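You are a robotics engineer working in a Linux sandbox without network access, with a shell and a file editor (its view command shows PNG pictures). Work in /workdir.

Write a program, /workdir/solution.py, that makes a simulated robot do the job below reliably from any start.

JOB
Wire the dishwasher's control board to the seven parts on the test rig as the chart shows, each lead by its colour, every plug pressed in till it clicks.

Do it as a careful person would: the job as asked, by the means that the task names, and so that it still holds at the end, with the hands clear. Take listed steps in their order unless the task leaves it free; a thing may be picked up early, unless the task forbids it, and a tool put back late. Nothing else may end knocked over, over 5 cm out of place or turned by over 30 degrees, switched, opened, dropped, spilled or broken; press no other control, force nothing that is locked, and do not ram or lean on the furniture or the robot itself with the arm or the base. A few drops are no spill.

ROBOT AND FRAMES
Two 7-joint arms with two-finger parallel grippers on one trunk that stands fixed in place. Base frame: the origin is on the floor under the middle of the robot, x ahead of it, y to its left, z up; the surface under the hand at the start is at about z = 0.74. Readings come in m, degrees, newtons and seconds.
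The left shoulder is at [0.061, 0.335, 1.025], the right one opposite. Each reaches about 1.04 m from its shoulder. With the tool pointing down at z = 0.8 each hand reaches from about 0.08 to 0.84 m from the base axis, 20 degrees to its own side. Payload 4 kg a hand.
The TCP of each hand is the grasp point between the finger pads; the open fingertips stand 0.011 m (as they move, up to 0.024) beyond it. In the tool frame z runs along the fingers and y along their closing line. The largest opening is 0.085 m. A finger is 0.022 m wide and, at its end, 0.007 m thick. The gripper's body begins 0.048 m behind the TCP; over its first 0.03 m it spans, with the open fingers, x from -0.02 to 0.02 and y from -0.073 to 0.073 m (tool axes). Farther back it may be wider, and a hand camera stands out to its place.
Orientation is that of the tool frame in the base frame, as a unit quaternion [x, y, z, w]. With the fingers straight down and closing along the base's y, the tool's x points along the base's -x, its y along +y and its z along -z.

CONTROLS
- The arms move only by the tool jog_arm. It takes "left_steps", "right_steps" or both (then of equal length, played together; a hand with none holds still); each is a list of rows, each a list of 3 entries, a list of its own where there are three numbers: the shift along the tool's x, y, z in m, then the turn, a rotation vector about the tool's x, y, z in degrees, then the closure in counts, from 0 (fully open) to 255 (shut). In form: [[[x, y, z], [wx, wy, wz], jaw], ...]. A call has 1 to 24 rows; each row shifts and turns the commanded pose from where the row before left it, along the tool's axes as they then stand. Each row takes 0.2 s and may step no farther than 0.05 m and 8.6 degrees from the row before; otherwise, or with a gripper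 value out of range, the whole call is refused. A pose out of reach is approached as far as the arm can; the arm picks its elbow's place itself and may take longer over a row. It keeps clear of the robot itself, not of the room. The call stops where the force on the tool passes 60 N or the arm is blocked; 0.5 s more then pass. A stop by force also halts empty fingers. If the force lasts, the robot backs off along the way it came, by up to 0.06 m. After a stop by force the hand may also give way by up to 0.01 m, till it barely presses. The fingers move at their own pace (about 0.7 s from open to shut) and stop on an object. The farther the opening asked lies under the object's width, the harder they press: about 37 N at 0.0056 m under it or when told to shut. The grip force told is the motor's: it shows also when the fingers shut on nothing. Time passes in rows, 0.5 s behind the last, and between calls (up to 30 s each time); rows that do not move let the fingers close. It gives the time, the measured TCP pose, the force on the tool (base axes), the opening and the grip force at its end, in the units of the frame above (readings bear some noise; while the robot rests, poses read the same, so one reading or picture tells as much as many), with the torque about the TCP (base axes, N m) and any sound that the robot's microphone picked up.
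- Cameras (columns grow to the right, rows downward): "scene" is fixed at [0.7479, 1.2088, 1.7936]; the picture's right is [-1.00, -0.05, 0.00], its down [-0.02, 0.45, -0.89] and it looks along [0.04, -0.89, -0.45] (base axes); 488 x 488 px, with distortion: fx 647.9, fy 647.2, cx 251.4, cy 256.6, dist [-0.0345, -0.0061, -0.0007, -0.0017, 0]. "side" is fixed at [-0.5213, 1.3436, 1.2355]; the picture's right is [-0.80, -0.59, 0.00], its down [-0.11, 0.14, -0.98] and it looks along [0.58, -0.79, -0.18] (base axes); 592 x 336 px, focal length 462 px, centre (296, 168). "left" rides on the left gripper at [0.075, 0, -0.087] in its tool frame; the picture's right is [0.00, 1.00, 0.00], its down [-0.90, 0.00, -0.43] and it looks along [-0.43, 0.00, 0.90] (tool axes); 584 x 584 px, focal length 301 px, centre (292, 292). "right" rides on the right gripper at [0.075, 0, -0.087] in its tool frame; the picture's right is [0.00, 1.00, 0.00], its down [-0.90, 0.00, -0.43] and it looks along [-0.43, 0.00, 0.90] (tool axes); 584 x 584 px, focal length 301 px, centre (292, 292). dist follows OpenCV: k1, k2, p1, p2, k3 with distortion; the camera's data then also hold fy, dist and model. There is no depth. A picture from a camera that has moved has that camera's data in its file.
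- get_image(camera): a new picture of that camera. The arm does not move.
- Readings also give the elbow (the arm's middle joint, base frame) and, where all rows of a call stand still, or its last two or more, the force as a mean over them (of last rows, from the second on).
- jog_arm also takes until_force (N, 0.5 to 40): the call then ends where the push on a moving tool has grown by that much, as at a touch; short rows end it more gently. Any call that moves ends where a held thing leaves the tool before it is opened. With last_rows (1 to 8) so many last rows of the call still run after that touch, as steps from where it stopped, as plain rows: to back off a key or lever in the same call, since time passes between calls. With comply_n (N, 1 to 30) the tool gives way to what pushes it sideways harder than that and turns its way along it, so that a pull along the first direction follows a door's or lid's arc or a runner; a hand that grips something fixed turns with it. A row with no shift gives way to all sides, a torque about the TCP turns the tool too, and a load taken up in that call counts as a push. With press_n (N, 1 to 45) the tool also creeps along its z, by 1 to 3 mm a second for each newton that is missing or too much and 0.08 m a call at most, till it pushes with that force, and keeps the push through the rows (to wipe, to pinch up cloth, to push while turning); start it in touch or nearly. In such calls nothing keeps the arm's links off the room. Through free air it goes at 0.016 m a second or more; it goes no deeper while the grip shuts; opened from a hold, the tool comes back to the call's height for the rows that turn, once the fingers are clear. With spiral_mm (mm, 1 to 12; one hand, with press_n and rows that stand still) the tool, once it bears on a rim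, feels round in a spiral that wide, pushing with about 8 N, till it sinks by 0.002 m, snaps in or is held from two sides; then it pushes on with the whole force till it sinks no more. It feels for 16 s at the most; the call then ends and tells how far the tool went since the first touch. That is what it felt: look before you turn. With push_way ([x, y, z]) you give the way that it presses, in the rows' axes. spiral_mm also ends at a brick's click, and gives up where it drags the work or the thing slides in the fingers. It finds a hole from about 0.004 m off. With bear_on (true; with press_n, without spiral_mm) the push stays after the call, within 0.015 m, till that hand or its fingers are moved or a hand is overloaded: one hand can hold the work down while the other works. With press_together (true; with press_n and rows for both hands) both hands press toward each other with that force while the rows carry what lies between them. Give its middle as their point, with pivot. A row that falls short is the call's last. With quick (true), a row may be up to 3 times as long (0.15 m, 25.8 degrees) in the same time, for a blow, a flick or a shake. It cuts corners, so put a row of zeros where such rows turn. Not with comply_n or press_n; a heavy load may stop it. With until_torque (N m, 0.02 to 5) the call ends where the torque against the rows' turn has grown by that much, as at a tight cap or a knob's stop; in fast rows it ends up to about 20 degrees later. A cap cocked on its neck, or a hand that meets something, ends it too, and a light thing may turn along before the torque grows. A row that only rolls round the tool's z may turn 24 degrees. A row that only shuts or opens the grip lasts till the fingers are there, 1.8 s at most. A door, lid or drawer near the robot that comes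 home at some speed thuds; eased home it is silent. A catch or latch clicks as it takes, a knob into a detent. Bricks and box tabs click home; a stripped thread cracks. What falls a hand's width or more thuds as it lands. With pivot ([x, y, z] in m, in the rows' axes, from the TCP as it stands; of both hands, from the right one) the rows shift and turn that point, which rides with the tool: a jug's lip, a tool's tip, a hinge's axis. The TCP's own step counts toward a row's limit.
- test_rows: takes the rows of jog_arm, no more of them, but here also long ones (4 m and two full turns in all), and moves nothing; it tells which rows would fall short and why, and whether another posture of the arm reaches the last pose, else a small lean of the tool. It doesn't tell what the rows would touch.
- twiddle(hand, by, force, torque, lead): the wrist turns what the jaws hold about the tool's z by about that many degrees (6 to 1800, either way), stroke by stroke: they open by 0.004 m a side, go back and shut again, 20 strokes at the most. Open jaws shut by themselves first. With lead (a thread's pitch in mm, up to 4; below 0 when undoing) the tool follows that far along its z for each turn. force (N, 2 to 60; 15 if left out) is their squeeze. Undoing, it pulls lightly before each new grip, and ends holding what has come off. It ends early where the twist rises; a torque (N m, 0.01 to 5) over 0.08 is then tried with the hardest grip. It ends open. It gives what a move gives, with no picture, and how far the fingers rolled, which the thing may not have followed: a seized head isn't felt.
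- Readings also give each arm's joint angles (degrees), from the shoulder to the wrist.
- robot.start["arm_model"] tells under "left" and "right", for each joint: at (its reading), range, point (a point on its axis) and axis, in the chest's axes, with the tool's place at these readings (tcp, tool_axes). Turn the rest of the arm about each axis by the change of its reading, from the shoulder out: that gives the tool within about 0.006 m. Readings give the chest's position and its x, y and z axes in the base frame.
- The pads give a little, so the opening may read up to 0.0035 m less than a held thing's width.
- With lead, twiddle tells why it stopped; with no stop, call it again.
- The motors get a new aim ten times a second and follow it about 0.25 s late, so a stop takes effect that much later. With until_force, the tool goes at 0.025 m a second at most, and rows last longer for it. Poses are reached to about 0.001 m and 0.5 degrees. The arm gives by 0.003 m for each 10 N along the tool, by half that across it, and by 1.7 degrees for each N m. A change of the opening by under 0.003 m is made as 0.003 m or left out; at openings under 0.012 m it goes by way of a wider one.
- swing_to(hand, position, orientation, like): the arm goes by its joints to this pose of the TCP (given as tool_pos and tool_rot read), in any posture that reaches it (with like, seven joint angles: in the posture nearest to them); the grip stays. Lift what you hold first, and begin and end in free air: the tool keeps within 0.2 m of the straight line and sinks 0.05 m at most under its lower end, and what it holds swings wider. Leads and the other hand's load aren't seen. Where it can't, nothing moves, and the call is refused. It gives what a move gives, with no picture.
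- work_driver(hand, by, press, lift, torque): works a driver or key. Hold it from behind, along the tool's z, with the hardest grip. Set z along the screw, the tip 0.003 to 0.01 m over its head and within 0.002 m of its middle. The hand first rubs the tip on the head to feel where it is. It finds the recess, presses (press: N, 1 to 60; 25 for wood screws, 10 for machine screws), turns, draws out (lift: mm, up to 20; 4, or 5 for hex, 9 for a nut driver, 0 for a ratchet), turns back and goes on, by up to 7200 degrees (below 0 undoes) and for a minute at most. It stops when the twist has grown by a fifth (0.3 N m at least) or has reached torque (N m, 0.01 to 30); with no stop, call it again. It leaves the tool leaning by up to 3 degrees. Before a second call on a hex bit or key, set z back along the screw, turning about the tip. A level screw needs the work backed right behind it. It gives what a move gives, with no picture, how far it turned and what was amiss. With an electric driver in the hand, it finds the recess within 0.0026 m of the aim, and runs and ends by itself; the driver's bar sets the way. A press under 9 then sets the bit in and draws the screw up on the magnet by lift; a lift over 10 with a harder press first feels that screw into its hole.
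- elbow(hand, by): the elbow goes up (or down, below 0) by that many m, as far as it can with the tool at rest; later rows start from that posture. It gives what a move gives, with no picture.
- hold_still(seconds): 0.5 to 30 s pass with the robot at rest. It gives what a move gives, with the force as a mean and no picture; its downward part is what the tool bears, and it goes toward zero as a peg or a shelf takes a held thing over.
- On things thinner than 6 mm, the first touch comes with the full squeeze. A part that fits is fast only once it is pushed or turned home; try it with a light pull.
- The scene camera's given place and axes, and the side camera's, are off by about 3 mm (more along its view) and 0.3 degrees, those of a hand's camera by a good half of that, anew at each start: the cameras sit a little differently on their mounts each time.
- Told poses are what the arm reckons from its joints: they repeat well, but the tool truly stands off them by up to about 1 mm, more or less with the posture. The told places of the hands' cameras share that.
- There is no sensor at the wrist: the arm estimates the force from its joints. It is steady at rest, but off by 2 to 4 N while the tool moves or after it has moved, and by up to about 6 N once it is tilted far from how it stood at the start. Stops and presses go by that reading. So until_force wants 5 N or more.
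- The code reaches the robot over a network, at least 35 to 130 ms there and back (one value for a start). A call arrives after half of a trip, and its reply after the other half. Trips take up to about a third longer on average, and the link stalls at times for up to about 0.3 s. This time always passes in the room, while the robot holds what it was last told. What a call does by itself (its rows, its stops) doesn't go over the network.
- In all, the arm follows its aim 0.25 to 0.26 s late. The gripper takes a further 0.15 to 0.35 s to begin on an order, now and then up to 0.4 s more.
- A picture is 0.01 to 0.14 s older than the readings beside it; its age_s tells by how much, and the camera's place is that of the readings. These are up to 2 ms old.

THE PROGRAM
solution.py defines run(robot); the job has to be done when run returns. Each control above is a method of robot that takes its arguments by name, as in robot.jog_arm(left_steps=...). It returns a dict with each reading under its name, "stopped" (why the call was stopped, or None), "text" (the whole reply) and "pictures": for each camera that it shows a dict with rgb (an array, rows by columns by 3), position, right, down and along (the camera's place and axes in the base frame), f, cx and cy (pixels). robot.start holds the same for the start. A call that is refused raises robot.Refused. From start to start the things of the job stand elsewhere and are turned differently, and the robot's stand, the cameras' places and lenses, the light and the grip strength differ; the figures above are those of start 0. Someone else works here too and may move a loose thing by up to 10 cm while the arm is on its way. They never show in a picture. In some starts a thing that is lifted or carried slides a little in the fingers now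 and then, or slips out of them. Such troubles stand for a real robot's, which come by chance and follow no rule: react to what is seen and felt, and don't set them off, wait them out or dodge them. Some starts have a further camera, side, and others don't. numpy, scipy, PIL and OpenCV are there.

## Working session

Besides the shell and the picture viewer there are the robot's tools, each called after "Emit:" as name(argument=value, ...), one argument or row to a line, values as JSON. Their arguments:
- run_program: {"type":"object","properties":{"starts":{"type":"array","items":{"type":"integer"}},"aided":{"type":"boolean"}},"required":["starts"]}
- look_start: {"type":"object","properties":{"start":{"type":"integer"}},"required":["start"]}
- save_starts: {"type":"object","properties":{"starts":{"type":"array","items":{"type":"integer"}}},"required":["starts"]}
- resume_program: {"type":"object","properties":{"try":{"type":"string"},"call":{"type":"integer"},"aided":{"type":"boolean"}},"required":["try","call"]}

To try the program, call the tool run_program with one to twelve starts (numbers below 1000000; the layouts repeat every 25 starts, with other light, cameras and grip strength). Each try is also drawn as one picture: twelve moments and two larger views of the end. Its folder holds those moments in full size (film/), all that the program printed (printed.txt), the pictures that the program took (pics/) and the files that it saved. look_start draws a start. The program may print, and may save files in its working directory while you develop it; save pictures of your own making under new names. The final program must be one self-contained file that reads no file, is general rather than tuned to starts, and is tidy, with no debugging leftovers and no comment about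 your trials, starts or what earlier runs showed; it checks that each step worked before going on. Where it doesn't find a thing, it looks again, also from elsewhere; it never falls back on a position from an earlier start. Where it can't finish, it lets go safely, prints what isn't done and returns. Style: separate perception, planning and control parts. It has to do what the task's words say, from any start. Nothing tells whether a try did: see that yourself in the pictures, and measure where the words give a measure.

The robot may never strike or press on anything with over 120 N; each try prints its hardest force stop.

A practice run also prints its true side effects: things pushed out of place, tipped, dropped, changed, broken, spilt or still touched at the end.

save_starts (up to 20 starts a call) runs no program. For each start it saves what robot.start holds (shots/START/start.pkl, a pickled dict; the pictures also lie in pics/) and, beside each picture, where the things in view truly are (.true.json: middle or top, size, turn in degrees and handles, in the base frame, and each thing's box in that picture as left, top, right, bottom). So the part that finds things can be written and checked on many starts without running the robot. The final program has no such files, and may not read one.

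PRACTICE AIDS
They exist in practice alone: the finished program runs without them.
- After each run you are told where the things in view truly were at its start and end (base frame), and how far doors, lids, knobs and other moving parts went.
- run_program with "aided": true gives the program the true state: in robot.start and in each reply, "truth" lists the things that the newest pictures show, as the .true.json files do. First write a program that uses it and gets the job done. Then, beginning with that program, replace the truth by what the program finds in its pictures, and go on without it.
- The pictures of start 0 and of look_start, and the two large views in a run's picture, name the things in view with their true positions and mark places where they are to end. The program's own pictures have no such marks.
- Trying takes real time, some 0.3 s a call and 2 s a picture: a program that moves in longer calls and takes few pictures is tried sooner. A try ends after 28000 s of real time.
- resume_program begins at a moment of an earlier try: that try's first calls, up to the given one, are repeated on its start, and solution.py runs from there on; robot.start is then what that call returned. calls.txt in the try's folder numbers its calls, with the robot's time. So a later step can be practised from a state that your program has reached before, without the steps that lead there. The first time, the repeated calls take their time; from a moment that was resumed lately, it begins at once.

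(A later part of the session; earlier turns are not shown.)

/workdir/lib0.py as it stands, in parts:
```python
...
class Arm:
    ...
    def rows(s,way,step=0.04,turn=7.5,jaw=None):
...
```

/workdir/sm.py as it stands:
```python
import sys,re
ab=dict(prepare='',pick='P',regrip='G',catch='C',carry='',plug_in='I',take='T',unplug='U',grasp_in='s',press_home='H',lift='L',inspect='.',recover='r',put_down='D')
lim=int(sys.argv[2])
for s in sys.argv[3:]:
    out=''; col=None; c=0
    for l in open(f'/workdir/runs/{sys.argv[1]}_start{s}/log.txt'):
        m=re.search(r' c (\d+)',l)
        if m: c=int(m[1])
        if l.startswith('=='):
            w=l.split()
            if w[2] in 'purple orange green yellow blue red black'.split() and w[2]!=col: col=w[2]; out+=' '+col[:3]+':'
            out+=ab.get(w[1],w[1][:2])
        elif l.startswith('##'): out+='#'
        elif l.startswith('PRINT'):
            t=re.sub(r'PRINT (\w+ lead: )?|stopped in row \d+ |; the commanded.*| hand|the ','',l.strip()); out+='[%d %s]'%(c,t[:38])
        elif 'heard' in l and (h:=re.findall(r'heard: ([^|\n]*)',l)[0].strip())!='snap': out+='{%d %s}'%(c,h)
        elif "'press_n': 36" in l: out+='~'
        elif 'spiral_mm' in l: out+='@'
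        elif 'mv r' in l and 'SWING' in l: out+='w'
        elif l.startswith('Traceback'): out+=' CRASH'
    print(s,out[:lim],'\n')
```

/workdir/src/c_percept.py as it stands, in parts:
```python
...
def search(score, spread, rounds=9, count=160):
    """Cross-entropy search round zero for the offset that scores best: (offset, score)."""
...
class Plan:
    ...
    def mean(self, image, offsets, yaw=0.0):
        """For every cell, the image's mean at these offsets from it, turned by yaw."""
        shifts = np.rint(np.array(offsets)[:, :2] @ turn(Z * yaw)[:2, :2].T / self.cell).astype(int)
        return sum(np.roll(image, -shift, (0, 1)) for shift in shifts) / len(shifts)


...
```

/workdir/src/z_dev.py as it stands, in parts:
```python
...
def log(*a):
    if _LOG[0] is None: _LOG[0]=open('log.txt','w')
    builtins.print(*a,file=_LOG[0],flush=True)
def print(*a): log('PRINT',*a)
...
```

Emit:
run_program(
  starts=[28,36,37,38,39,40,41,42,43,44],
  aided=true,
)

```text
start 28: the program ran to its end; ended at 874 s after 576 calls; force stops 0; side effects: none; picture: runs/019_start28/film.png
truly, at the start (base frame, m): yellow harness lead middle [0.609, 0.023, 0.747]; yellow harness plug middle [0.579, -0.071, 0.75], turned -105.0 degrees; yellow harness plug middle [0.617, -0.075, 0.75], turned -95.0 degrees; blue harness lead middle [0.635, -0.754, 0.747]; blue harness plug middle [0.616, -0.658, 0.75], turned -90.0 degrees; blue harness plug middle [0.654, -0.658, 0.75], turned -92.0 degrees; green harness lead middle [0.68, 0.014, 0.747]; green harness plug middle [0.651, -0.079, 0.75], turned -99.0 degrees; green harness plug middle [0.688, -0.083, 0.75], turned -102.0 degrees; red harness lead middle [0.707, -0.753, 0.747]; red harness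 plug middle [0.688, -0.658, 0.75], turned -88.0 degrees; red harness plug middle [0.726, -0.658, 0.75], turned -87.0 degrees; purple harness lead middle [0.752, 0.006, 0.747]; purple harness plug middle [0.722, -0.087, 0.75], turned -105.0 degrees; purple harness plug middle [0.76, -0.091, 0.75], turned -95.0 degrees; black harness lead middle [0.779, -0.754, 0.747]
truly, at the end (base frame, m): yellow harness lead middle [0.644, -0.292, 0.83]; yellow harness plug middle [0.67, -0.237, 0.782], turned -176.0 degrees; yellow harness plug middle [0.572, -0.299, 0.788], turned 3.0 degrees; blue harness lead middle [0.673, -0.245, 0.803]; blue harness plug middle [0.746, -0.265, 0.782], turned 4.0 degrees; blue harness plug middle [0.571, -0.253, 0.788], turned -177.0 degrees; green harness lead middle [0.649, -0.402, 0.818]; green harness plug middle [0.674, -0.337, 0.782], turned -176.0 degrees; green harness plug middle [0.577, -0.437, 0.788], turned 4.0 degrees; red harness lead middle [0.674, -0.346, 0.804]; red harness plug middle [0.751, -0.384, 0.782], turned 4.0 degrees; red harness plug middle [0.574, -0.345, 0.788], turned -176.0 degrees; purple harness lead middle [0.649, -0.501, 0.81]; purple harness plug middle [0.677, -0.437, 0.782], turned -177.0 degrees; purple harness plug middle [0.581, -0.529, 0.788], turned 3.0 degrees; black harness lead middle [0.68, -0.432, 0.812]

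start 36: the program ran to its end; ended at 727 s after 550 calls; force stops 0; side effects: none; picture: runs/019_start36/film.png
truly, at the start (base frame, m): yellow harness lead middle [0.588, -0.006, 0.747]; yellow harness plug middle [0.574, -0.103, 0.75], turned -95.0 degrees; yellow harness plug middle [0.612, -0.101, 0.75], turned -85.0 degrees; blue harness lead middle [0.638, -0.769, 0.747]; blue harness plug middle [0.618, -0.674, 0.75], turned -90.0 degrees; blue harness plug middle [0.656, -0.674, 0.75], turned -91.0 degrees; green harness lead middle [0.66, -0.003, 0.747]; green harness plug middle [0.646, -0.099, 0.75], turned -90.0 degrees; green harness plug middle [0.684, -0.097, 0.75], turned -93.0 degrees; red harness lead middle [0.709, -0.769, 0.747]; red harness plug middle [0.69, -0.674, 0.75], turned -88.0 degrees; red harness plug middle [0.728, -0.673, 0.75], turned -87.0 degrees; purple harness lead middle [0.732, 0.002, 0.747]; purple harness plug middle [0.718, -0.095, 0.75], turned -95.0 degrees; purple harness plug middle [0.756, -0.093, 0.75], turned -85.0 degrees; black harness lead middle [0.782, -0.769, 0.747]
truly, at the end (base frame, m): yellow harness lead middle [0.657, -0.264, 0.834]; yellow harness plug middle [0.686, -0.213, 0.782], turned 180.0 degrees; yellow harness plug middle [0.584, -0.268, 0.788], turned 0.0 degrees; blue harness lead middle [0.686, -0.22, 0.804]; blue harness plug middle [0.76, -0.244, 0.782], turned 0.0 degrees; blue harness plug middle [0.585, -0.223, 0.789], turned 180.0 degrees; green harness lead middle [0.656, -0.377, 0.825]; green harness plug middle [0.684, -0.313, 0.782], turned 180.0 degrees; green harness plug middle [0.582, -0.407, 0.788], turned 0.0 degrees; red harness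 lead middle [0.684, -0.323, 0.804]; red harness plug middle [0.758, -0.364, 0.782], turned 0.0 degrees; red harness plug middle [0.584, -0.315, 0.788], turned 180.0 degrees; purple harness lead middle [0.649, -0.474, 0.81]; purple harness plug middle [0.681, -0.413, 0.782], turned 179.0 degrees; purple harness plug middle [0.58, -0.499, 0.788], turned 0.0 degrees; black harness lead middle [0.684, -0.416, 0.846]

start 37: the program ran to its end; ended at 745 s after 541 calls; force stops 0; side effects: none; picture: runs/019_start37/film.png
truly, at the start (base frame, m): yellow harness lead middle [0.599, -0.007, 0.747]; yellow harness plug middle [0.577, -0.102, 0.75], turned -100.0 degrees; yellow harness plug middle [0.615, -0.103, 0.75], turned -90.0 degrees; blue harness lead middle [0.634, -0.742, 0.747]; blue harness plug middle [0.618, -0.646, 0.75], turned -91.0 degrees; blue harness plug middle [0.656, -0.647, 0.75], turned -93.0 degrees; green harness lead middle [0.671, -0.009, 0.747]; green harness plug middle [0.649, -0.104, 0.75], turned -94.0 degrees; green harness plug middle [0.687, -0.105, 0.75], turned -97.0 degrees; red harness lead middle [0.706, -0.744, 0.747]; red harness plug middle [0.69, -0.648, 0.75], turned -90.0 degrees; red harness plug middle [0.728, -0.649, 0.75], turned -89.0 degrees; purple harness lead middle [0.743, -0.01, 0.747]; purple harness plug middle [0.721, -0.106, 0.75], turned -100.0 degrees; purple harness plug middle [0.759, -0.107, 0.75], turned -90.0 degrees; black harness lead middle [0.778, -0.747, 0.747]
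truly, at the end (base frame, m): yellow harness lead middle [0.661, -0.291, 0.828]; yellow harness plug middle [0.69, -0.237, 0.782], turned -179.0 degrees; yellow harness plug middle [0.59, -0.295, 0.788], turned 0.0 degrees; blue harness lead middle [0.692, -0.245, 0.804]; blue harness plug middle [0.765, -0.267, 0.782], turned 1.0 degrees; blue harness plug middle [0.59, -0.249, 0.788], turned -180.0 degrees; green harness lead middle [0.662, -0.401, 0.818]; green harness plug middle [0.69, -0.337, 0.782], turned -179.0 degrees; green harness plug middle [0.589, -0.433, 0.788], turned 0.0 degrees; red harness lead middle [0.69, -0.347, 0.804]; red harness plug middle [0.764, -0.388, 0.782], turned 0.0 degrees; red harness plug middle [0.59, -0.341, 0.788], turned -179.0 degrees; purple harness lead middle [0.659, -0.499, 0.81]; purple harness plug middle [0.689, -0.437, 0.782], turned -180.0 degrees; purple harness plug middle [0.589, -0.525, 0.788], turned 0.0 degrees; black harness lead middle [0.693, -0.432, 0.813]

start 38: the program ran to its end; ended at 761 s after 525 calls; force stops 0; side effects: none; picture: runs/019_start38/film.png
truly, at the start (base frame, m): yellow harness lead middle [0.613, 0.049, 0.747]; yellow harness plug middle [0.58, -0.043, 0.75], turned -107.0 degrees; yellow harness plug middle [0.617, -0.049, 0.75], turned -97.0 degrees; blue harness lead middle [0.641, -0.774, 0.747]; blue harness plug middle [0.612, -0.68, 0.75], turned -84.0 degrees; blue harness plug middle [0.65, -0.677, 0.75], turned -86.0 degrees; green harness lead middle [0.684, 0.038, 0.747]; green harness plug middle [0.651, -0.054, 0.75], turned -102.0 degrees; green harness plug middle [0.688, -0.06, 0.75], turned -105.0 degrees; red harness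 lead middle [0.712, -0.767, 0.747]; red harness plug middle [0.684, -0.673, 0.75], turned -82.0 degrees; red harness plug middle [0.722, -0.67, 0.75], turned -82.0 degrees; purple harness lead middle [0.755, 0.027, 0.747]; purple harness plug middle [0.722, -0.065, 0.75], turned -107.0 degrees; purple harness plug middle [0.759, -0.071, 0.75], turned -97.0 degrees; black harness lead middle [0.784, -0.76, 0.747]
truly, at the end (base frame, m): yellow harness lead middle [0.651, -0.272, 0.835]; yellow harness plug middle [0.679, -0.221, 0.782], turned 180.0 degrees; yellow harness plug middle [0.577, -0.276, 0.788], turned -1.0 degrees; blue harness lead middle [0.681, -0.228, 0.804]; blue harness plug middle [0.753, -0.252, 0.782], turned 0.0 degrees; blue harness plug middle [0.578, -0.23, 0.788], turned 180.0 degrees; green harness lead middle [0.647, -0.384, 0.817]; green harness plug middle [0.677, -0.321, 0.782], turned 180.0 degrees; green harness plug middle [0.574, -0.414, 0.788], turned 0.0 degrees; red harness lead middle [0.675, -0.33, 0.804]; red harness plug middle [0.75, -0.372, 0.782], turned 0.0 degrees; red harness plug middle [0.576, -0.322, 0.788], turned 179.0 degrees; purple harness lead middle [0.643, -0.482, 0.812]; purple harness plug middle [0.675, -0.421, 0.782], turned -179.0 degrees; purple harness plug middle [0.573, -0.507, 0.788], turned 0.0 degrees; black harness lead middle [0.679, -0.416, 0.812]

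start 39: the program ran to its end; ended at 741 s after 527 calls; force stops 0; side effects: none; picture: runs/019_start39/film.png
truly, at the start (base frame, m): yellow harness lead middle [0.599, -0.007, 0.747]; yellow harness plug middle [0.58, -0.103, 0.75], turned -98.0 degrees; yellow harness plug middle [0.618, -0.103, 0.75], turned -89.0 degrees; blue harness lead middle [0.643, -0.759, 0.747]; blue harness plug middle [0.617, -0.665, 0.75], turned -86.0 degrees; blue harness plug middle [0.655, -0.662, 0.75], turned -87.0 degrees; green harness lead middle [0.671, -0.007, 0.747]; green harness plug middle [0.652, -0.103, 0.75], turned -92.0 degrees; green harness plug middle [0.69, -0.103, 0.75], turned -96.0 degrees; red harness lead middle [0.714, -0.754, 0.747]; red harness plug middle [0.689, -0.66, 0.75], turned -84.0 degrees; red harness plug middle [0.726, -0.657, 0.75], turned -83.0 degrees; purple harness lead middle [0.743, -0.007, 0.747]; purple harness plug middle [0.724, -0.103, 0.75], turned -98.0 degrees; purple harness plug middle [0.762, -0.103, 0.75], turned -89.0 degrees; black harness lead middle [0.786, -0.749, 0.747]
truly, at the end (base frame, m): yellow harness lead middle [0.663, -0.292, 0.833]; yellow harness plug middle [0.691, -0.24, 0.782], turned 179.0 degrees; yellow harness plug middle [0.589, -0.295, 0.788], turned -1.0 degrees; blue harness lead middle [0.694, -0.248, 0.803]; blue harness plug middle [0.765, -0.273, 0.782], turned -1.0 degrees; blue harness plug middle [0.591, -0.249, 0.788], turned 179.0 degrees; green harness lead middle [0.658, -0.404, 0.817]; green harness plug middle [0.688, -0.341, 0.782], turned 180.0 degrees; green harness plug middle [0.585, -0.433, 0.788], turned -1.0 degrees; red harness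 lead middle [0.688, -0.35, 0.804]; red harness plug middle [0.761, -0.393, 0.782], turned -1.0 degrees; red harness plug middle [0.588, -0.341, 0.788], turned 178.0 degrees; purple harness lead middle [0.653, -0.501, 0.811]; purple harness plug middle [0.685, -0.441, 0.782], turned 179.0 degrees; purple harness plug middle [0.582, -0.525, 0.788], turned -1.0 degrees; black harness lead middle [0.688, -0.436, 0.813]

start 40: the program ran to its end; ended at 727 s after 528 calls; force stops 0; side effects: none; picture: runs/019_start40/film.png
truly, at the start (base frame, m): yellow harness lead middle [0.59, 0.002, 0.747]; yellow harness plug middle [0.574, -0.094, 0.75], turned -97.0 degrees; yellow harness plug middle [0.612, -0.093, 0.75], turned -87.0 degrees; blue harness lead middle [0.635, -0.774, 0.747]; blue harness plug middle [0.613, -0.678, 0.75], turned -88.0 degrees; blue harness plug middle [0.651, -0.677, 0.75], turned -90.0 degrees; green harness lead middle [0.662, 0.004, 0.747]; green harness plug middle [0.646, -0.092, 0.75], turned -91.0 degrees; green harness plug middle [0.684, -0.091, 0.75], turned -94.0 degrees; red harness lead middle [0.707, -0.771, 0.747]; red harness plug middle [0.685, -0.676, 0.75], turned -86.0 degrees; red harness plug middle [0.723, -0.675, 0.75], turned -86.0 degrees; purple harness lead middle [0.734, 0.006, 0.747]; purple harness plug middle [0.718, -0.09, 0.75], turned -97.0 degrees; purple harness plug middle [0.756, -0.089, 0.75], turned -87.0 degrees; black harness lead middle [0.779, -0.77, 0.747]
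truly, at the end (base frame, m): yellow harness lead middle [0.673, -0.268, 0.838]; yellow harness plug middle [0.703, -0.219, 0.782], turned 176.0 degrees; yellow harness plug middle [0.599, -0.269, 0.788], turned -3.0 degrees; blue harness lead middle [0.705, -0.226, 0.804]; blue harness plug middle [0.775, -0.254, 0.782], turned -3.0 degrees; blue harness plug middle [0.602, -0.223, 0.789], turned 176.0 degrees; green harness lead middle [0.661, -0.381, 0.818]; green harness plug middle [0.695, -0.319, 0.782], turned 177.0 degrees; green harness plug middle [0.588, -0.407, 0.788], turned -3.0 degrees; red harness lead middle [0.695, -0.328, 0.804]; red harness plug middle [0.766, -0.374, 0.782], turned -4.0 degrees; red harness plug middle [0.595, -0.315, 0.788], turned 176.0 degrees; purple harness lead middle [0.653, -0.477, 0.81]; purple harness plug middle [0.688, -0.419, 0.782], turned 177.0 degrees; purple harness plug middle [0.581, -0.499, 0.788], turned -3.0 degrees; black harness lead middle [0.692, -0.414, 0.813]

start 41: the program ran to its end; ended at 838 s after 591 calls; force stops 0; side effects: none; picture: runs/019_start41/film.png
truly, at the start (base frame, m): yellow harness lead middle [0.599, -0.007, 0.747]; yellow harness plug middle [0.58, -0.103, 0.75], turned -98.0 degrees; yellow harness plug middle [0.618, -0.103, 0.75], turned -89.0 degrees; blue harness lead middle [0.63, -0.779, 0.747]; blue harness plug middle [0.615, -0.682, 0.75], turned -92.0 degrees; blue harness plug middle [0.653, -0.684, 0.75], turned -94.0 degrees; green harness lead middle [0.671, -0.007, 0.747]; green harness plug middle [0.652, -0.103, 0.75], turned -92.0 degrees; green harness plug middle [0.69, -0.103, 0.75], turned -96.0 degrees; red harness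 lead middle [0.701, -0.782, 0.747]; purple harness lead middle [0.743, -0.007, 0.747]; purple harness plug middle [0.724, -0.103, 0.75], turned -98.0 degrees; purple harness plug middle [0.762, -0.103, 0.75], turned -89.0 degrees; black harness lead middle [0.774, -0.785, 0.747]; orange harness lead middle [0.815, -0.007, 0.747]; orange harness plug middle [0.796, -0.103, 0.75], turned -98.0 degrees
truly, at the end (base frame, m): yellow harness lead middle [0.643, -0.267, 0.817]; yellow harness plug middle [0.674, -0.215, 0.782], turned -179.0 degrees; yellow harness plug middle [0.573, -0.272, 0.788], turned 1.0 degrees; blue harness lead middle [0.672, -0.219, 0.802]; blue harness plug middle [0.748, -0.245, 0.782], turned 2.0 degrees; blue harness plug middle [0.574, -0.226, 0.788], turned -179.0 degrees; green harness lead middle [0.644, -0.381, 0.819]; green harness plug middle [0.673, -0.315, 0.782], turned -179.0 degrees; green harness plug middle [0.573, -0.41, 0.788], turned 1.0 degrees; red harness lead middle [0.677, -0.32, 0.819]; red harness plug middle [0.748, -0.365, 0.782], turned 1.0 degrees; red harness plug middle [0.573, -0.318, 0.788], turned -180.0 degrees; purple harness lead middle [0.649, -0.473, 0.806]; purple harness plug middle [0.673, -0.415, 0.782], turned -180.0 degrees; purple harness plug middle [0.573, -0.502, 0.788], turned 2.0 degrees; black harness lead middle [0.677, -0.41, 0.813]

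start 42: the program ran to its end; ended at 726 s after 536 calls; force stops 0; side effects: none; picture: runs/019_start42/film.png
truly, at the start (base frame, m): yellow harness lead middle [0.586, -0.009, 0.747]; yellow harness plug middle [0.574, -0.106, 0.75], turned -94.0 degrees; yellow harness plug middle [0.612, -0.103, 0.75], turned -84.0 degrees; blue harness lead middle [0.635, -0.754, 0.747]; blue harness plug middle [0.616, -0.658, 0.75], turned -90.0 degrees; blue harness plug middle [0.654, -0.658, 0.75], turned -92.0 degrees; green harness lead middle [0.658, -0.004, 0.747]; green harness plug middle [0.646, -0.101, 0.75], turned -89.0 degrees; green harness plug middle [0.684, -0.098, 0.75], turned -92.0 degrees; red harness lead middle [0.707, -0.753, 0.747]; red harness plug middle [0.688, -0.658, 0.75], turned -88.0 degrees; red harness plug middle [0.726, -0.658, 0.75], turned -87.0 degrees; purple harness lead middle [0.73, 0.001, 0.747]; purple harness plug middle [0.718, -0.096, 0.75], turned -94.0 degrees; purple harness plug middle [0.756, -0.093, 0.75], turned -84.0 degrees; black harness lead middle [0.779, -0.754, 0.747]
truly, at the end (base frame, m): yellow harness lead middle [0.657, -0.296, 0.815]; yellow harness plug middle [0.686, -0.243, 0.782], turned -176.0 degrees; yellow harness plug middle [0.59, -0.306, 0.788], turned 4.0 degrees; blue harness lead middle [0.692, -0.255, 0.829]; blue harness plug middle [0.763, -0.269, 0.782], turned 3.0 degrees; blue harness plug middle [0.587, -0.26, 0.788], turned -176.0 degrees; green harness lead middle [0.663, -0.409, 0.811]; green harness plug middle [0.692, -0.343, 0.782], turned -175.0 degrees; green harness plug middle [0.597, -0.444, 0.788], turned 5.0 degrees; red harness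 lead middle [0.692, -0.352, 0.804]; red harness plug middle [0.769, -0.389, 0.782], turned 4.0 degrees; red harness plug middle [0.592, -0.352, 0.788], turned -176.0 degrees; purple harness lead middle [0.67, -0.506, 0.809]; purple harness plug middle [0.697, -0.443, 0.782], turned -177.0 degrees; purple harness plug middle [0.602, -0.536, 0.788], turned 4.0 degrees; black harness lead middle [0.699, -0.439, 0.807]

start 43: the program ran to its end; ended at 736 s after 534 calls; force stops 0; side effects: none; picture: runs/019_start43/film.png
truly, at the start (base frame, m): yellow harness lead middle [0.611, 0.015, 0.747]; yellow harness plug middle [0.581, -0.078, 0.75], turned -105.0 degrees; yellow harness plug middle [0.619, -0.082, 0.75], turned -95.0 degrees; blue harness lead middle [0.634, -0.793, 0.747]; blue harness plug middle [0.616, -0.697, 0.75], turned -90.0 degrees; blue harness plug middle [0.654, -0.697, 0.75], turned -92.0 degrees; green harness lead middle [0.683, 0.006, 0.747]; green harness plug middle [0.653, -0.086, 0.75], turned -100.0 degrees; green harness plug middle [0.691, -0.091, 0.75], turned -103.0 degrees; red harness lead middle [0.706, -0.794, 0.747]; red harness plug middle [0.688, -0.698, 0.75], turned -89.0 degrees; red harness plug middle [0.726, -0.699, 0.75], turned -88.0 degrees; purple harness lead middle [0.754, -0.002, 0.747]; purple harness plug middle [0.724, -0.095, 0.75], turned -105.0 degrees; purple harness plug middle [0.762, -0.1, 0.75], turned -95.0 degrees; black harness lead middle [0.778, -0.795, 0.747]
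truly, at the end (base frame, m): yellow harness lead middle [0.677, -0.287, 0.833]; yellow harness plug middle [0.707, -0.237, 0.782], turned 178.0 degrees; yellow harness plug middle [0.604, -0.289, 0.788], turned -2.0 degrees; blue harness lead middle [0.709, -0.245, 0.803]; blue harness plug middle [0.78, -0.271, 0.782], turned -2.0 degrees; blue harness plug middle [0.606, -0.243, 0.788], turned 177.0 degrees; green harness lead middle [0.668, -0.401, 0.818]; green harness plug middle [0.701, -0.337, 0.782], turned 177.0 degrees; green harness plug middle [0.596, -0.427, 0.788], turned -2.0 degrees; red harness lead middle [0.702, -0.347, 0.804]; red harness plug middle [0.773, -0.391, 0.782], turned -2.0 degrees; red harness plug middle [0.601, -0.335, 0.788], turned 177.0 degrees; purple harness lead middle [0.662, -0.497, 0.81]; purple harness plug middle [0.696, -0.437, 0.782], turned 177.0 degrees; purple harness plug middle [0.591, -0.519, 0.788], turned -3.0 degrees; black harness lead middle [0.701, -0.433, 0.813]

start 44: the program ran to its end; ended at 764 s after 560 calls; force stops 0; side effects: none; picture: runs/019_start44/film.png
truly, at the start (base frame, m): yellow harness lead middle [0.592, -0.006, 0.747]; yellow harness plug middle [0.582, -0.103, 0.75], turned -93.0 degrees; yellow harness plug middle [0.62, -0.1, 0.75], turned -83.0 degrees; blue harness lead middle [0.634, -0.789, 0.747]; blue harness plug middle [0.616, -0.693, 0.75], turned -91.0 degrees; blue harness plug middle [0.654, -0.694, 0.75], turned -93.0 degrees; green harness lead middle [0.664, 0.0, 0.747]; green harness plug middle [0.654, -0.097, 0.75], turned -88.0 degrees; green harness plug middle [0.692, -0.093, 0.75], turned -91.0 degrees; red harness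 lead middle [0.705, -0.79, 0.747]; red harness plug middle [0.688, -0.695, 0.75], turned -89.0 degrees; red harness plug middle [0.726, -0.695, 0.75], turned -88.0 degrees; purple harness lead middle [0.736, 0.007, 0.747]; purple harness plug middle [0.725, -0.09, 0.75], turned -93.0 degrees; purple harness plug middle [0.763, -0.087, 0.75], turned -83.0 degrees; black harness lead middle [0.778, -0.792, 0.747]
truly, at the end (base frame, m): yellow harness lead middle [0.647, -0.299, 0.817]; yellow harness plug middle [0.68, -0.247, 0.782], turned 179.0 degrees; yellow harness plug middle [0.578, -0.303, 0.788], turned 0.0 degrees; blue harness lead middle [0.679, -0.247, 0.798]; blue harness plug middle [0.754, -0.279, 0.782], turned 0.0 degrees; blue harness plug middle [0.58, -0.257, 0.788], turned 179.0 degrees; green harness lead middle [0.649, -0.411, 0.82]; green harness plug middle [0.677, -0.348, 0.782], turned 179.0 degrees; green harness plug middle [0.574, -0.44, 0.788], turned 0.0 degrees; red harness lead middle [0.681, -0.349, 0.816]; red harness plug middle [0.751, -0.4, 0.782], turned -1.0 degrees; red harness plug middle [0.577, -0.349, 0.788], turned 179.0 degrees; purple harness lead middle [0.642, -0.509, 0.811]; purple harness plug middle [0.675, -0.448, 0.782], turned -179.0 degrees; purple harness plug middle [0.572, -0.533, 0.788], turned -1.0 degrees; black harness lead middle [0.68, -0.441, 0.815]
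```

```bash
cd /workdir; python3 sm.py 019 400 28 36 37 38 39 40 41 42 43 44 | grep -v '^$'; for s in 28 36 37 38 39 40 41 42 43 44; do echo -n "$s:$(grep -c 'heard: snap' runs/019_start$s/log.txt) "; done
```

```text
28  pur:PGCITI. ora:PGCITI~. gre:PGCITIHUs@~H. yel:PGCITI.w blu:PGCITI. red:PGCITI~. bla:PGCITI@@@. 
36  pur:PGCITI. ora:PGCITI. gre:PGCITI. yel:PGCITI. blu:PGCITI. red:PGCITI. bla:PGCITI.w 
37  pur:PGCI@TI. ora:PGCITI.w gre:PGCITI. yel:PGCITI. blu:PGCITI. red:PGCITI. bla:PGCITI. 
38  pur:PGCITI. ora:PGCITI. gre:PGCITI.w yel:PGCITI. blu:PGCITI. red:PGCITI. bla:PGCITI. 
39  pur:PGCITI. ora:PGCITI.w gre:PGCITI. yel:PGCITI. blu:PGCITI. red:PGCITI. bla:PGCITI. 
40  pur:PGCITI. ora:PGCITI. gre:PGCITI. yel:PGCITI. blu:PGCITI. red:PGCITI. bla:PGCITI.w 
41  pur:PGCITI. ora:PGCIHUs[139 right has lost plug]rTCL[160 free orange plug was not seen]rCLITI. gre:PGCI@TI. yel:PGCITI.w blu:PGCITI. red:PGCI~TI@. bla:PGCITI. 
42  pur:PGCITI. ora:PGCI~TI. gre:PGCITI. yel:PGCITI. blu:PGCITI. red:PGCITI. bla:PGCITI. 
43  pur:PGCITI. ora:PGCITI.w gre:PGCI~TI. yel:PGCI~TI. blu:PGCITI. red:PGCITI. bla:PGCITI.w 
44  pur:PGCITI@. ora:PGCITI@. gre:PGCITIH. yel:PGCITI@. blu:PGCITIH. red:PGCITI~H. bla:PGCITI~.w 
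28:14 36:14 37:14 38:14 39:14 40:14 41:14 42:14 43:14 44:14 
```

```bash
cd /workdir; cat > t2.py <<'E'
import re,numpy as np,sys
num=lambda s:np.array([float(x) for x in re.findall(r'-?\d+\.?\d*',s)])
R=sys.argv[1]
for s in sys.argv[2:]:
    rigz=None; rows=[]; tprev=0; ih=''
    for l in open(f'runs/{R}_start{s}/log.txt'):
        m=re.search(r'rig \[([^\]]*)\]',l)
        if m and rigz is None: rigz=num(m[1])[2]
        m=re.search(r'inhand r \[([^\]]*)\]',l)
        if 'pic' in l: ih=','.join(m[1].split()) if m else ''
        if l.startswith('== plug_in'):
            name=' '.join(l.split('|')[0].split()[2:]); seat=rigz-(0 if ' J' in name else 6); rows.append([name[:3]+' '+name.split(' ',1)[1][:4]+' ih(%s)'%ih]); p0=None
        m=re.search(r"mv r (\d+) \{'press_n': (\d+)(, 'sp)?.*?\} \[([^\]]*)\].*? f \[([^\]]*)\].* t ([\d.]+)",l)
        if m:
            p=num(m[4]); h=p[2]-seat-(29.0 if m[1]=='255' else 49.3)
            if p0 is None: p0=pp
            if m[2]!='2' or 'snap' in l: rows[-1].append('%s%s%s h%.1f d%.1f,%.1f f%s%s'%('' if m[1]=='255' else 'T',m[2],'s(%d)'%(float(m[6])-tprev) if m[3] else '',h,*(p-p0)[:2],','.join('%d'%x for x in num(m[5])),'*' if 'snap' in l else ''))
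        m=re.search(r'mv r \d+ +\[([^\]]*)\]',l)
        if m: pp=num(m[1])
        m=re.search(r' t ([\d.]+) c',l)
        if m: tprev=float(m[1])
    print(s,'direct:',' '.join(r[1].split()[1][1:]+'>'+r[-1].split()[1][1:] for r in rows if len(r)<=3))
    for r in rows:
        if len(r)>3: print('   ',' | '.join(r)[:330])
E
python3 t2.py 019 28 37 41 42 43 44
```

```text
28 direct: 5.8>-1.1 4.9>-0.4 3.7>-2.2 3.3>-2.1 5.6>-0.2 7.3>0.7 2.2>-2.2 4.0>-0.6 4.7>-1.4 6.0>-1.0
    ora J6 ih() | 12 h6.2 d-0.7,0.0 f-5,1,12 | 25 h3.3 d-2.1,0.4 f-4,1,24 | 36 h-1.6 d-2.0,0.5 f-4,1,35*
    gre J5 ih(1.6,1.6,0.1) | 12 h8.5 d0.6,0.4 f-4,1,13 | 25 h8.2 d-0.1,0.7 f-1,0,23 | T30 h4.4 d12.8,1.2 f-3,1,27 | T45 h3.9 d12.6,0.9 f-2,-1,44 | 12 h7.0 d0.1,0.7 f-4,1,13 | 25s(16) h3.9 d-4.0,0.1 f10,6,4 | 25 h3.6 d-4.4,0.3 f-1,4,25 | 36 h3.1 d-4.6,0.3 f0,3,36 | T30 h1.9 d14.7,1.6 f1,0,26 | T45 h1.5 d13.6,0.9 f-2,-1,44 | T2 h0.3 d
    red J3 ih(1.8,0.5,-0.6) | 12 h6.0 d-0.4,0.1 f-5,0,12 | 25 h3.4 d-1.5,-0.2 f-4,0,24 | 36 h-1.7 d-1.8,0.3 f-4,1,35*
    bla J4 ih() | 12 h8.7 d0.0,0.6 f-3,2,11 | 25 h5.8 d-1.0,0.7 f-3,1,24 | 12 h8.6 d0.0,0.1 f-4,1,12 | 25s(16) h6.9 d-0.1,-0.1 f-3,1,15 | 25 h5.9 d-0.6,0.3 f-4,0,25 | 12 h8.6 d0.5,0.1 f-5,0,12 | 25s(16) h4.7 d-3.4,0.4 f-3,-1,7 | 25 h4.4 d-4.1,0.4 f-3,-1,24 | 12 h8.9 d0.5,-0.1 f-2,1,13 | 25s(9) h1.1 d-1.7,0.3 f2,-1,1*
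37 direct: 5.4>-0.2 4.6>-0.4 5.9>0.9 5.4>-0.4 5.8>0.5 7.3>1.4 4.8>-0.5 5.9>0.5 8.7>-0.8 3.8>-2.0 5.2>-0.3 3.4>-1.9 6.5>0.7
    pur disp ih(-1.6,1.1,0.1) | 12 h8.4 d-0.4,0.6 f-6,3,12 | 25 h8.2 d-0.9,0.7 f-5,3,24 | 12 h5.6 d1.6,0.5 f-3,1,12 | 25s(16) h4.7 d1.0,0.7 f-3,-1,7 | 25 h-0.9 d1.2,0.9 f-5,1,23*
41 direct: 4.8>-0.1 6.2>-0.5 3.5>-1.9 8.8>-0.6 6.2>-1.2 4.5>-1.3 8.3>-1.1 3.6>-2.3 4.5>-0.4 7.8>1.2 4.6>-2.5
    ora wate ih() | 12 h6.8 d0.0,0.6 f-3,-1,13 | 25 h6.1 d-0.9,1.0 f2,-2,22 | T30 h-10.3 d11.0,3.7 f-1,2,22 | T45 h-11.1 d12.4,2.9 f0,-1,44
    gre flow ih(0.1,0.2,-0.2) | 12 h7.7 d0.6,0.5 f-3,-2,12 | 25 h7.3 d-0.1,0.4 f-2,0,24 | 12 h7.5 d0.4,-1.1 f0,-4,12 | 25s(5) h-1.5 d-2.5,-1.2 f3,-2,0*
    red heat ih(-0.2,0.4,-0.1) | 12 h6.3 d-0.8,-0.4 f-3,-2,12 | 25 h3.1 d-1.6,-0.5 f-3,-2,23 | 36 h-1.9 d-1.6,-0.4 f0,-2,36*
    red J3 ih(-0.3,0.6,-0.8) | 12 h8.5 d0.5,-1.1 f0,-4,12 | 25 h8.1 d-0.3,-1.2 f0,-4,24 | 12 h8.2 d0.2,0.2 f0,-2,12 | 25s(5) h-0.9 d-3.0,0.4 f4,-1,2*
42 direct: 4.4>-2.0 4.8>-0.7 5.1>-0.2 3.9>-1.8 4.5>-0.9 3.6>-2.0 5.0>-0.5 4.7>-2.0 3.7>-1.7 4.4>-1.0 4.1>-1.4 5.5>-1.7 6.0>0.4
    ora wate ih() | 12 h6.6 d0.4,0.1 f-5,4,12 | 25 h-0.4 d-0.1,1.2 f-2,2,19 | 36 h-1.0 d-0.6,0.9 f-5,3,34*
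43 direct: 6.5>-0.7 5.8>0.2 4.3>-1.4 5.5>-0.4 5.6>-0.1 7.4>0.5 6.3>-0.3 3.9>-0.4 5.6>-1.5 8.0>1.2 5.9>-1.3 10.1>2.8
    gre flow ih(0.2,0.1,1.8) | 12 h8.6 d-0.1,0.2 f-4,0,13 | 25 h5.5 d-0.9,0.3 f-6,1,23 | 36 h1.4 d-0.7,0.6 f-4,0,34*
    yel door ih(1.2,-0.4,0.4) | 12 h7.1 d-0.8,0.3 f-6,-1,11 | 25 h4.2 d-1.6,0.8 f-4,0,22 | 36 h0.0 d-1.4,0.6 f-2,0,34*
44 direct: 4.4>-2.8 3.1>-0.7 2.8>-2.8 5.2>-0.6 4.3>-1.4 4.7>-2.5 3.6>-2.5
    pur J7 ih(-0.5,1.3,-0.6) | 12 h8.0 d-0.4,0.2 f-3,0,11 | 25 h7.3 d-1.6,0.2 f-3,1,24 | 12 h7.3 d0.1,0.6 f-4,1,13 | 25s(6) h-2.0 d-4.1,0.0 f2,0,1*
    ora J6 ih() | 12 h7.9 d0.4,-0.3 f-2,-1,12 | 25 h7.5 d0.0,-0.5 f-2,-1,24 | 12 h7.7 d0.8,0.4 f-4,0,13 | 25s(5) h-1.9 d-4.6,-0.1 f1,0,1*
    gre J5 ih(-0.5,1.7,-0.4) | 12 h6.7 d-0.3,-0.4 f-4,0,12 | 25 h6.2 d-1.0,-0.5 f-3,0,24 | T30 h3.5 d11.6,-0.7 f-2,-2,28 | T45 h3.1 d11.3,-1.1 f-3,-1,45 | T2 h0.7 d4.5,-0.3 f2,-3,3*
    yel J2 ih(0.1,1.2,-0.5) | 12 h7.2 d0.1,0.0 f-5,-1,12 | 25 h6.7 d-0.5,0.3 f-4,-1,25 | 12 h6.9 d0.4,1.2 f-4,-2,12 | 25s(6) h-2.6 d-3.1,-0.4 f1,-1,2*
    blu J1 ih(0.2,1.3,-0.4) | 12 h6.3 d-0.7,0.5 f-5,-1,12 | 25 h6.0 d-1.2,0.5 f-4,0,25 | T30 h0.2 d10.1,-1.6 f-5,-3,30*
    red J3 ih(0.2,1.5,-1.3) | 12 h6.2 d-0.2,0.1 f-4,-2,12 | 25 h5.6 d-0.9,-0.2 f-2,-1,23 | 36 h4.6 d-2.8,-0.2 f-4,-1,35 | T30 h-0.2 d8.3,-1.8 f-5,-3,28*
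    bla J4 ih() | 12 h5.4 d-0.3,0.5 f-5,0,12 | 25 h2.1 d-1.3,0.6 f-5,0,24 | 36 h-3.2 d-2.7,0.7 f-5,0,34*
```

```bash
cd /workdir; f() { grep -A$3 -m1 -E "$2" runs/019_start$1/log.txt | sed -E 's/ +/ /g; s/\[ /[/g; s/ q \[[^]]*\]//; s/ t [0-9.]+//; s/.press_n.: //' | cut -c1-150; }; f 28 "== plug_in green J5" 10; f 41 "== plug_in orange water" 16; f 36 "== plug_in green J5" 7
```

```text
== plug_in green J5 | call 223 wall 540
 mv r 255 [562.8 -439.2 839.2] f [-0. 2. 1.] gap 0.0172 c 224 
 mv r 255 [562.6 -438.6 823. ] f [-1. 1. 1.] gap 0.0172 c 225 
 mv r 255 {12} [563.2 -438.2 818.1] f [-4. 1. 13.] gap 0.0172 plug [576.7 -437.8 789.1] c 226 
 mv r 255 {25} [562.5 -437.9 817.8] f [-1. -0. 23.] gap 0.0172 plug [576.6 -437.6 789.1] c 227 
 mv r 255 {2} [561.6 -437.2 814.8] f [3. 2. 3.] gap 0.0167 plug [575.1 -436.8 785.8] c 228 
== press_home | call 228 wall 557
 mv r 165 [561.6 -437.2 814.7] f [1. 1. -1.] gap 0.0299 c 229 
 mv r 165 [569. -436.6 837.7] f [0. 1. -0.] gap 0.0299 c 230 
 mv r 165 [570.6 -437.3 841.2] f [1. 1. 1.] gap 0.0299 c 231 
 mv r 232 [570.5 -437.3 841.3] f [1. 1. 1.] gap 0.0079 c 232 
== plug_in orange water valve | call 123 wall 296
 mv r 255 [660.8 -514.7 833.9] f [3. -1. -0.] gap 0.0172 c 124 
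 mv r 255 [661.6 -514.4 817.3] f [3. -2. 0.] gap 0.0172 c 125 
 mv r 255 {12} [661.6 -513.8 810.6] f [-3. -1. 13.] gap 0.0172 plug [675.2 -513.9 781.7] c 126 
 mv r 255 {25} [660.7 -513.4 809.9] f [2. -2. 22.] gap 0.0172 plug [675.1 -513.8 781.4] c 127 
 mv r 255 {2} [658.9 -513.4 808.7] f [5. -2. 2.] gap 0.0172 plug [672.7 -513.9 779.9] c 128 
== press_home | call 128 wall 320
 mv r 165 [658.9 -513.4 808.8] f [3. -1. -2.] gap 0.0296 c 129 
 mv r 165 [665.6 -513.1 830.9] f [2. -2. -0.] gap 0.0296 c 130 
 mv r 165 [668.3 -514.2 834.4] f [3. -2. -2.] gap 0.0296 c 131 
 mv r 232 [668.3 -514.2 834.5] f [3. -2. -2.] gap 0.0076 c 132 
 mv r 232 {30} [672.6 -510.7 813.8] f [-1. 2. 22.] gap 0.008 c 133 
 mv r 232 {45} [674. -511.5 813. ] f [-0. -1. 44.] gap 0.008 c 134 
 mv r 232 {2} [665.3 -507.2 811.7] f [3. 0. 2.] gap 0.008 c 135 
 mv r 165 [665.2 -506.9 811.6] f [4. -1. -2.] gap 0.0296 c 136 
== unplug water valve | call 136 wall 356
== grasp_in water valve | call 136 wall 356
== plug_in green J5 | call 220 wall 542
 mv r 255 [568.7 -407.2 838.8] f [-1. 0. 1.] gap 0.0168 c 221 
 mv r 255 [567.8 -407.2 822.3] f [-0. 2. -0.] gap 0.0168 c 222 
 mv r 255 {12} [567.8 -406.4 814.3] f [-4. 2. 11.] gap 0.0168 plug [581.3 -406.7 785.3] c 223 
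 mv r 255 {25} [567.4 -406.3 809. ] f [-3. 3. 25.] gap 0.0168 plug [581.3 -406.7 780.2] c 224 heard: snap
 mv r 255 {2} [567.7 -406.4 809.1] f [6. 2. 2.] gap 0.0168 plug [581.3 -406.7 780.2] c 225 
 mv r 165 [567.6 -406.3 809.1] f [0. 1. 0.] gap 0.0301 c 226 
 mv r 165 [506.3 -405.2 899.7] f [-0. -0. -2.] gap 0.0301 c 227 
```

```bash
cd /workdir; cat > t5.py <<'E'
import re,numpy as np,sys
num=lambda s:np.array([float(x) for x in re.findall(r'-?\d+\.?\d*',s)])
A=[]
for s in sys.argv[2:]:
    rows=[]; 
    for l in open(f'runs/{sys.argv[1]}_start{s}/log.txt'):
        if l.startswith('== plug_in'): J=' J' in l; p0=None; snap=False
        m=re.search(r"mv r 255 \{'press_n': (\d+).*?\} \[([^\]]*)\].*? f \[([^\]]*)\]",l)
        if m:
            if p0 is None: p0=pp
            if 'snap' in l: snap=True; ps=num(m[2])-p0
            if m[1]=='2' and snap: rows.append([J,*ps[:2],*(num(m[2])-p0)[:2],*num(m[3])]); snap=False
        m=re.search(r'mv r \d+ +\[([^\]]*)\]',l)
        if m: pp=num(m[1])
    r=np.array(rows); A.append(r)
    print(s,'part',r[r[:,0]==0,1:].mean(0).round(1),'board',r[r[:,0]==1,1:].mean(0).round(1))
r=np.vstack(A)
for j in (0,1): print(j,r[r[:,0]==j,1:].mean(0).round(1),r[r[:,0]==j,1:].std(0).round(1))
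E
python3 t5.py 019 28 36 37 38 39 40 41 42 43 44
```

```text
28 part [-0.4  0.6 -0.2  0.6  5.1  0.3  1.3] board [-1.2  0.6 -0.9  0.6  4.7  0.3  1.7]
36 part [-0.7  0.2 -0.5  0.2  5.   1.9  1.7] board [-0.3  0.4  0.1  0.3  3.1  2.3  2. ]
37 part [0.  0.1 0.3 0.  5.1 1.  1.3] board [-0.7  0.1 -0.4  0.   2.9  1.3  2.6]
38 part [-0.2 -0.5  0.1 -0.5  7.3 -0.6  1.7] board [-0.1 -0.7  0.2 -0.8  5.1 -0.4  1.9]
39 part [-0.1 -0.   0.1 -0.   5.6 -0.3  1.4] board [-0.2 -0.2  0.  -0.2  4.9  0.6  2. ]
40 part [-1.2 -0.2 -0.9 -0.3  4.3 -0.3  1.6] board [-0.7 -0.4 -0.4 -0.5  2.4  0.1  1.9]
41 part [-1.1 -0.1 -0.8 -0.2  7.4 -1.6  1.4] board [-1.8  0.2 -1.6  0.1  6.  -1.7  2. ]
42 part [0.3 0.6 0.6 0.6 4.9 1.7 1.7] board [-0.7  0.7 -0.4  0.6  2.6  2.7  1.9]
43 part [-0.6  0.5 -0.3  0.4  6.9  0.1  1.6] board [-1.   0.5 -0.7  0.4  3.4 -0.3  2.3]
44 part [-1.1 -0.5 -0.9 -0.6  4.7 -1.4  2.1] board [-3.6  0.1 -3.4  0.   1.8 -1.   2.5]
0 [-0.5  0.1 -0.2  0.   5.6  0.1  1.6] [0.8 0.6 0.8 0.6 2.3 1.7 0.6]
1 [-0.9  0.1 -0.6  0.1  3.8  0.5  2. ] [1.  0.6 1.1 0.7 2.1 1.6 0.6]
```

```bash
cd /workdir; python3 - <<'E'
import re,numpy as np,pickle
num=lambda s:np.array([float(x) for x in re.findall(r'-?\d+\.?\d*',s)])
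J3={28:(.574,-.345,4),36:(.584,-.315,0),37:(.590,-.341,.4),38:(.576,-.322,-.6),39:(.588,-.341,-1.2),40:(.595,-.315,-3.6),41:(.573,-.318,0.6),42:(.592,-.352,4),43:(.601,-.335,-2.5),44:(.577,-.349,-.8)}
for s,(x,y,yaw) in J3.items():
    t=np.array([x+.046*np.sin(np.radians(yaw)),y-.046])*1e3
    R={}
    for l in open(f'runs/019_start{s}/log.txt'):
        if l.startswith('=='): k=l.split()[1]+('J' if l.split()[2].startswith('J') else '')
        m=re.search(r'rig \[([^\]]*)\]',l)
        if m: R.setdefault(k,[]).append(num(m[1])[:2]-t); z=num(m[1])[2]
    d=pickle.load(open(f'runs/019_start{s}/p005.pkl','rb'))
    print(s,'z',z,' '.join('%s %s±%s'%(k,np.mean(v,0).round(1),np.std(v,0)[0].round(1)) for k,v in R.items()),'off',(d['off']['right']*1e3).round(1))
E
```

```text
28 z 780.6 prepare [-2.3 -1. ]±0.0 carry [ 13.4 -25.9]±41.5 carryJ [-2.2 -0.8]±0.3 inspect [-2.5 -1. ]±0.1 off [-3.1 -1.1 -2. ]
36 z 779.8 prepare [-1.4  0.4]±0.0 carry [25.5 -2.5]±70.5 carryJ [-1.4  0.3]±0.3 inspect [-1.9  0.6]±0.3 off [0.5 1.9 1. ]
37 z 780.8 prepare [-0.8  0.8]±0.0 carry [ 13.8 -25.2]±38.0 carryJ [-0.5  0.6]±0.2 inspect [-0.8  0.6]±0.2 off [-0.2  0.9  1.2]
38 z 781.3 prepare [0.2 0.7]±0.0 carry [0.2 0.6]±0.3 carryJ [0.3 0.7]±0.4 inspect [0.1 0.5]±0.1 off [-0.5 -1.7  1.9]
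39 z 780.8 prepare [-0.7  0. ]±0.0 carry [-0.9 -0.3]±0.1 carryJ [-0.9 -0.1]±0.2 inspect [-0.7 -0.3]±0.2 off [ 0.5 -0.2 -1. ]
40 z 780.7 prepare [ 0.1 -0.3]±0.0 carry [-0.2 -0.2]±0.2 carryJ [-0.2  0.2]±0.2 inspect [-0.1  0.2]±0.1 off [-2.9 -0.6 -1.2]
41 z 780.8 prepare [ 1.  -0.4]±0.0 carry [ 2.4 14.9]±4.8 carryJ [ 1.1 -0.6]±0.3 inspect [ 1.2 -0.5]±0.4 off [ 1.7  2.2 -1.2]
42 z 781.8 prepare [-0.   0.1]±0.0 carry [-0.  -0.3]±0.5 carryJ [ 0.1 -0. ]±0.5 inspect [-0.2 -0.1]±0.1 off [-0.2  1.2  0.6]
43 z 780.4 prepare [-0.7 -0.7]±0.0 carry [-0.8 -0.4]±0.6 carryJ [-0.8 -0.9]±0.4 inspect [-0.8 -0.9]±0.2 off [ 0.9 -0.7 -0.7]
44 z 782.1 prepare [2.1 2.2]±0.0 carry [2.2 2.1]±0.4 carryJ [2.4 2.1]±0.5 inspect [2.6 1.9]±0.1 off [-2.4  2.  -2. ]
```

```bash
cd /workdir; for s in 28 36 37 41; do awk -v s=$s '/^==/{st=$2" "$3" "$4} /^   pic/{p=$2} /^   rig/{n++; if (prev) print s, st, "pic", p, substr(pl,8), "||", substr($0,8); prev=1; pl=$0; next} {prev=0}' runs/019_start$s/log.txt | sed -E 's/ +/ /g' | cut -c1-260; done
```

```text
28 carry water valve pic 24 [ 574.8 -391.6 780.6] d [-0. 0.7 -0. ] 2.06 [0.7 0.2 0.1 0.8] || [ 700.5 -594.1 780.6] d [ 1.5 -2.1 0. ] 5.08 [ 0.3 -0.1 0. 0. 0.1 -0. 0.3 0.4 0. 0. -0.1 0. ]
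36 carry drain pump pic 60 [ 582.6 -360.8 779.8] d [ 0.2 -0.9 0. ] -1.24 [0.3 0.7] || [ 796.1 -386. 779.8] d [ 2.6 -2.5 0. ] 8.17 [-0.1 0.1 0. 0.4 0.3 0.3]
37 carry water valve pic 24 [ 590. -386.3 780.8] d [0.6 0. 0. ] -0.25 [0.7 0.1 0.3 0.7] || [ 704.6 -592.6 780.8] d [-0.4 -0.6 -0. ] 3.36 [ 0.2 0.1 0.2 0.1 0. -0. 0.1 0.3 0. -0.2 0. 0. ]
41 carry drain pump pic 65 [ 574.1 -364.7 780.8] d [-0.9 -0.3 0. ] -0.09 [0.3 0.7] || [ 589.4 -224.8 780.8] d [-0.1 -1.8 0. ] -7.0 [-0. 0.2 0.6]
```

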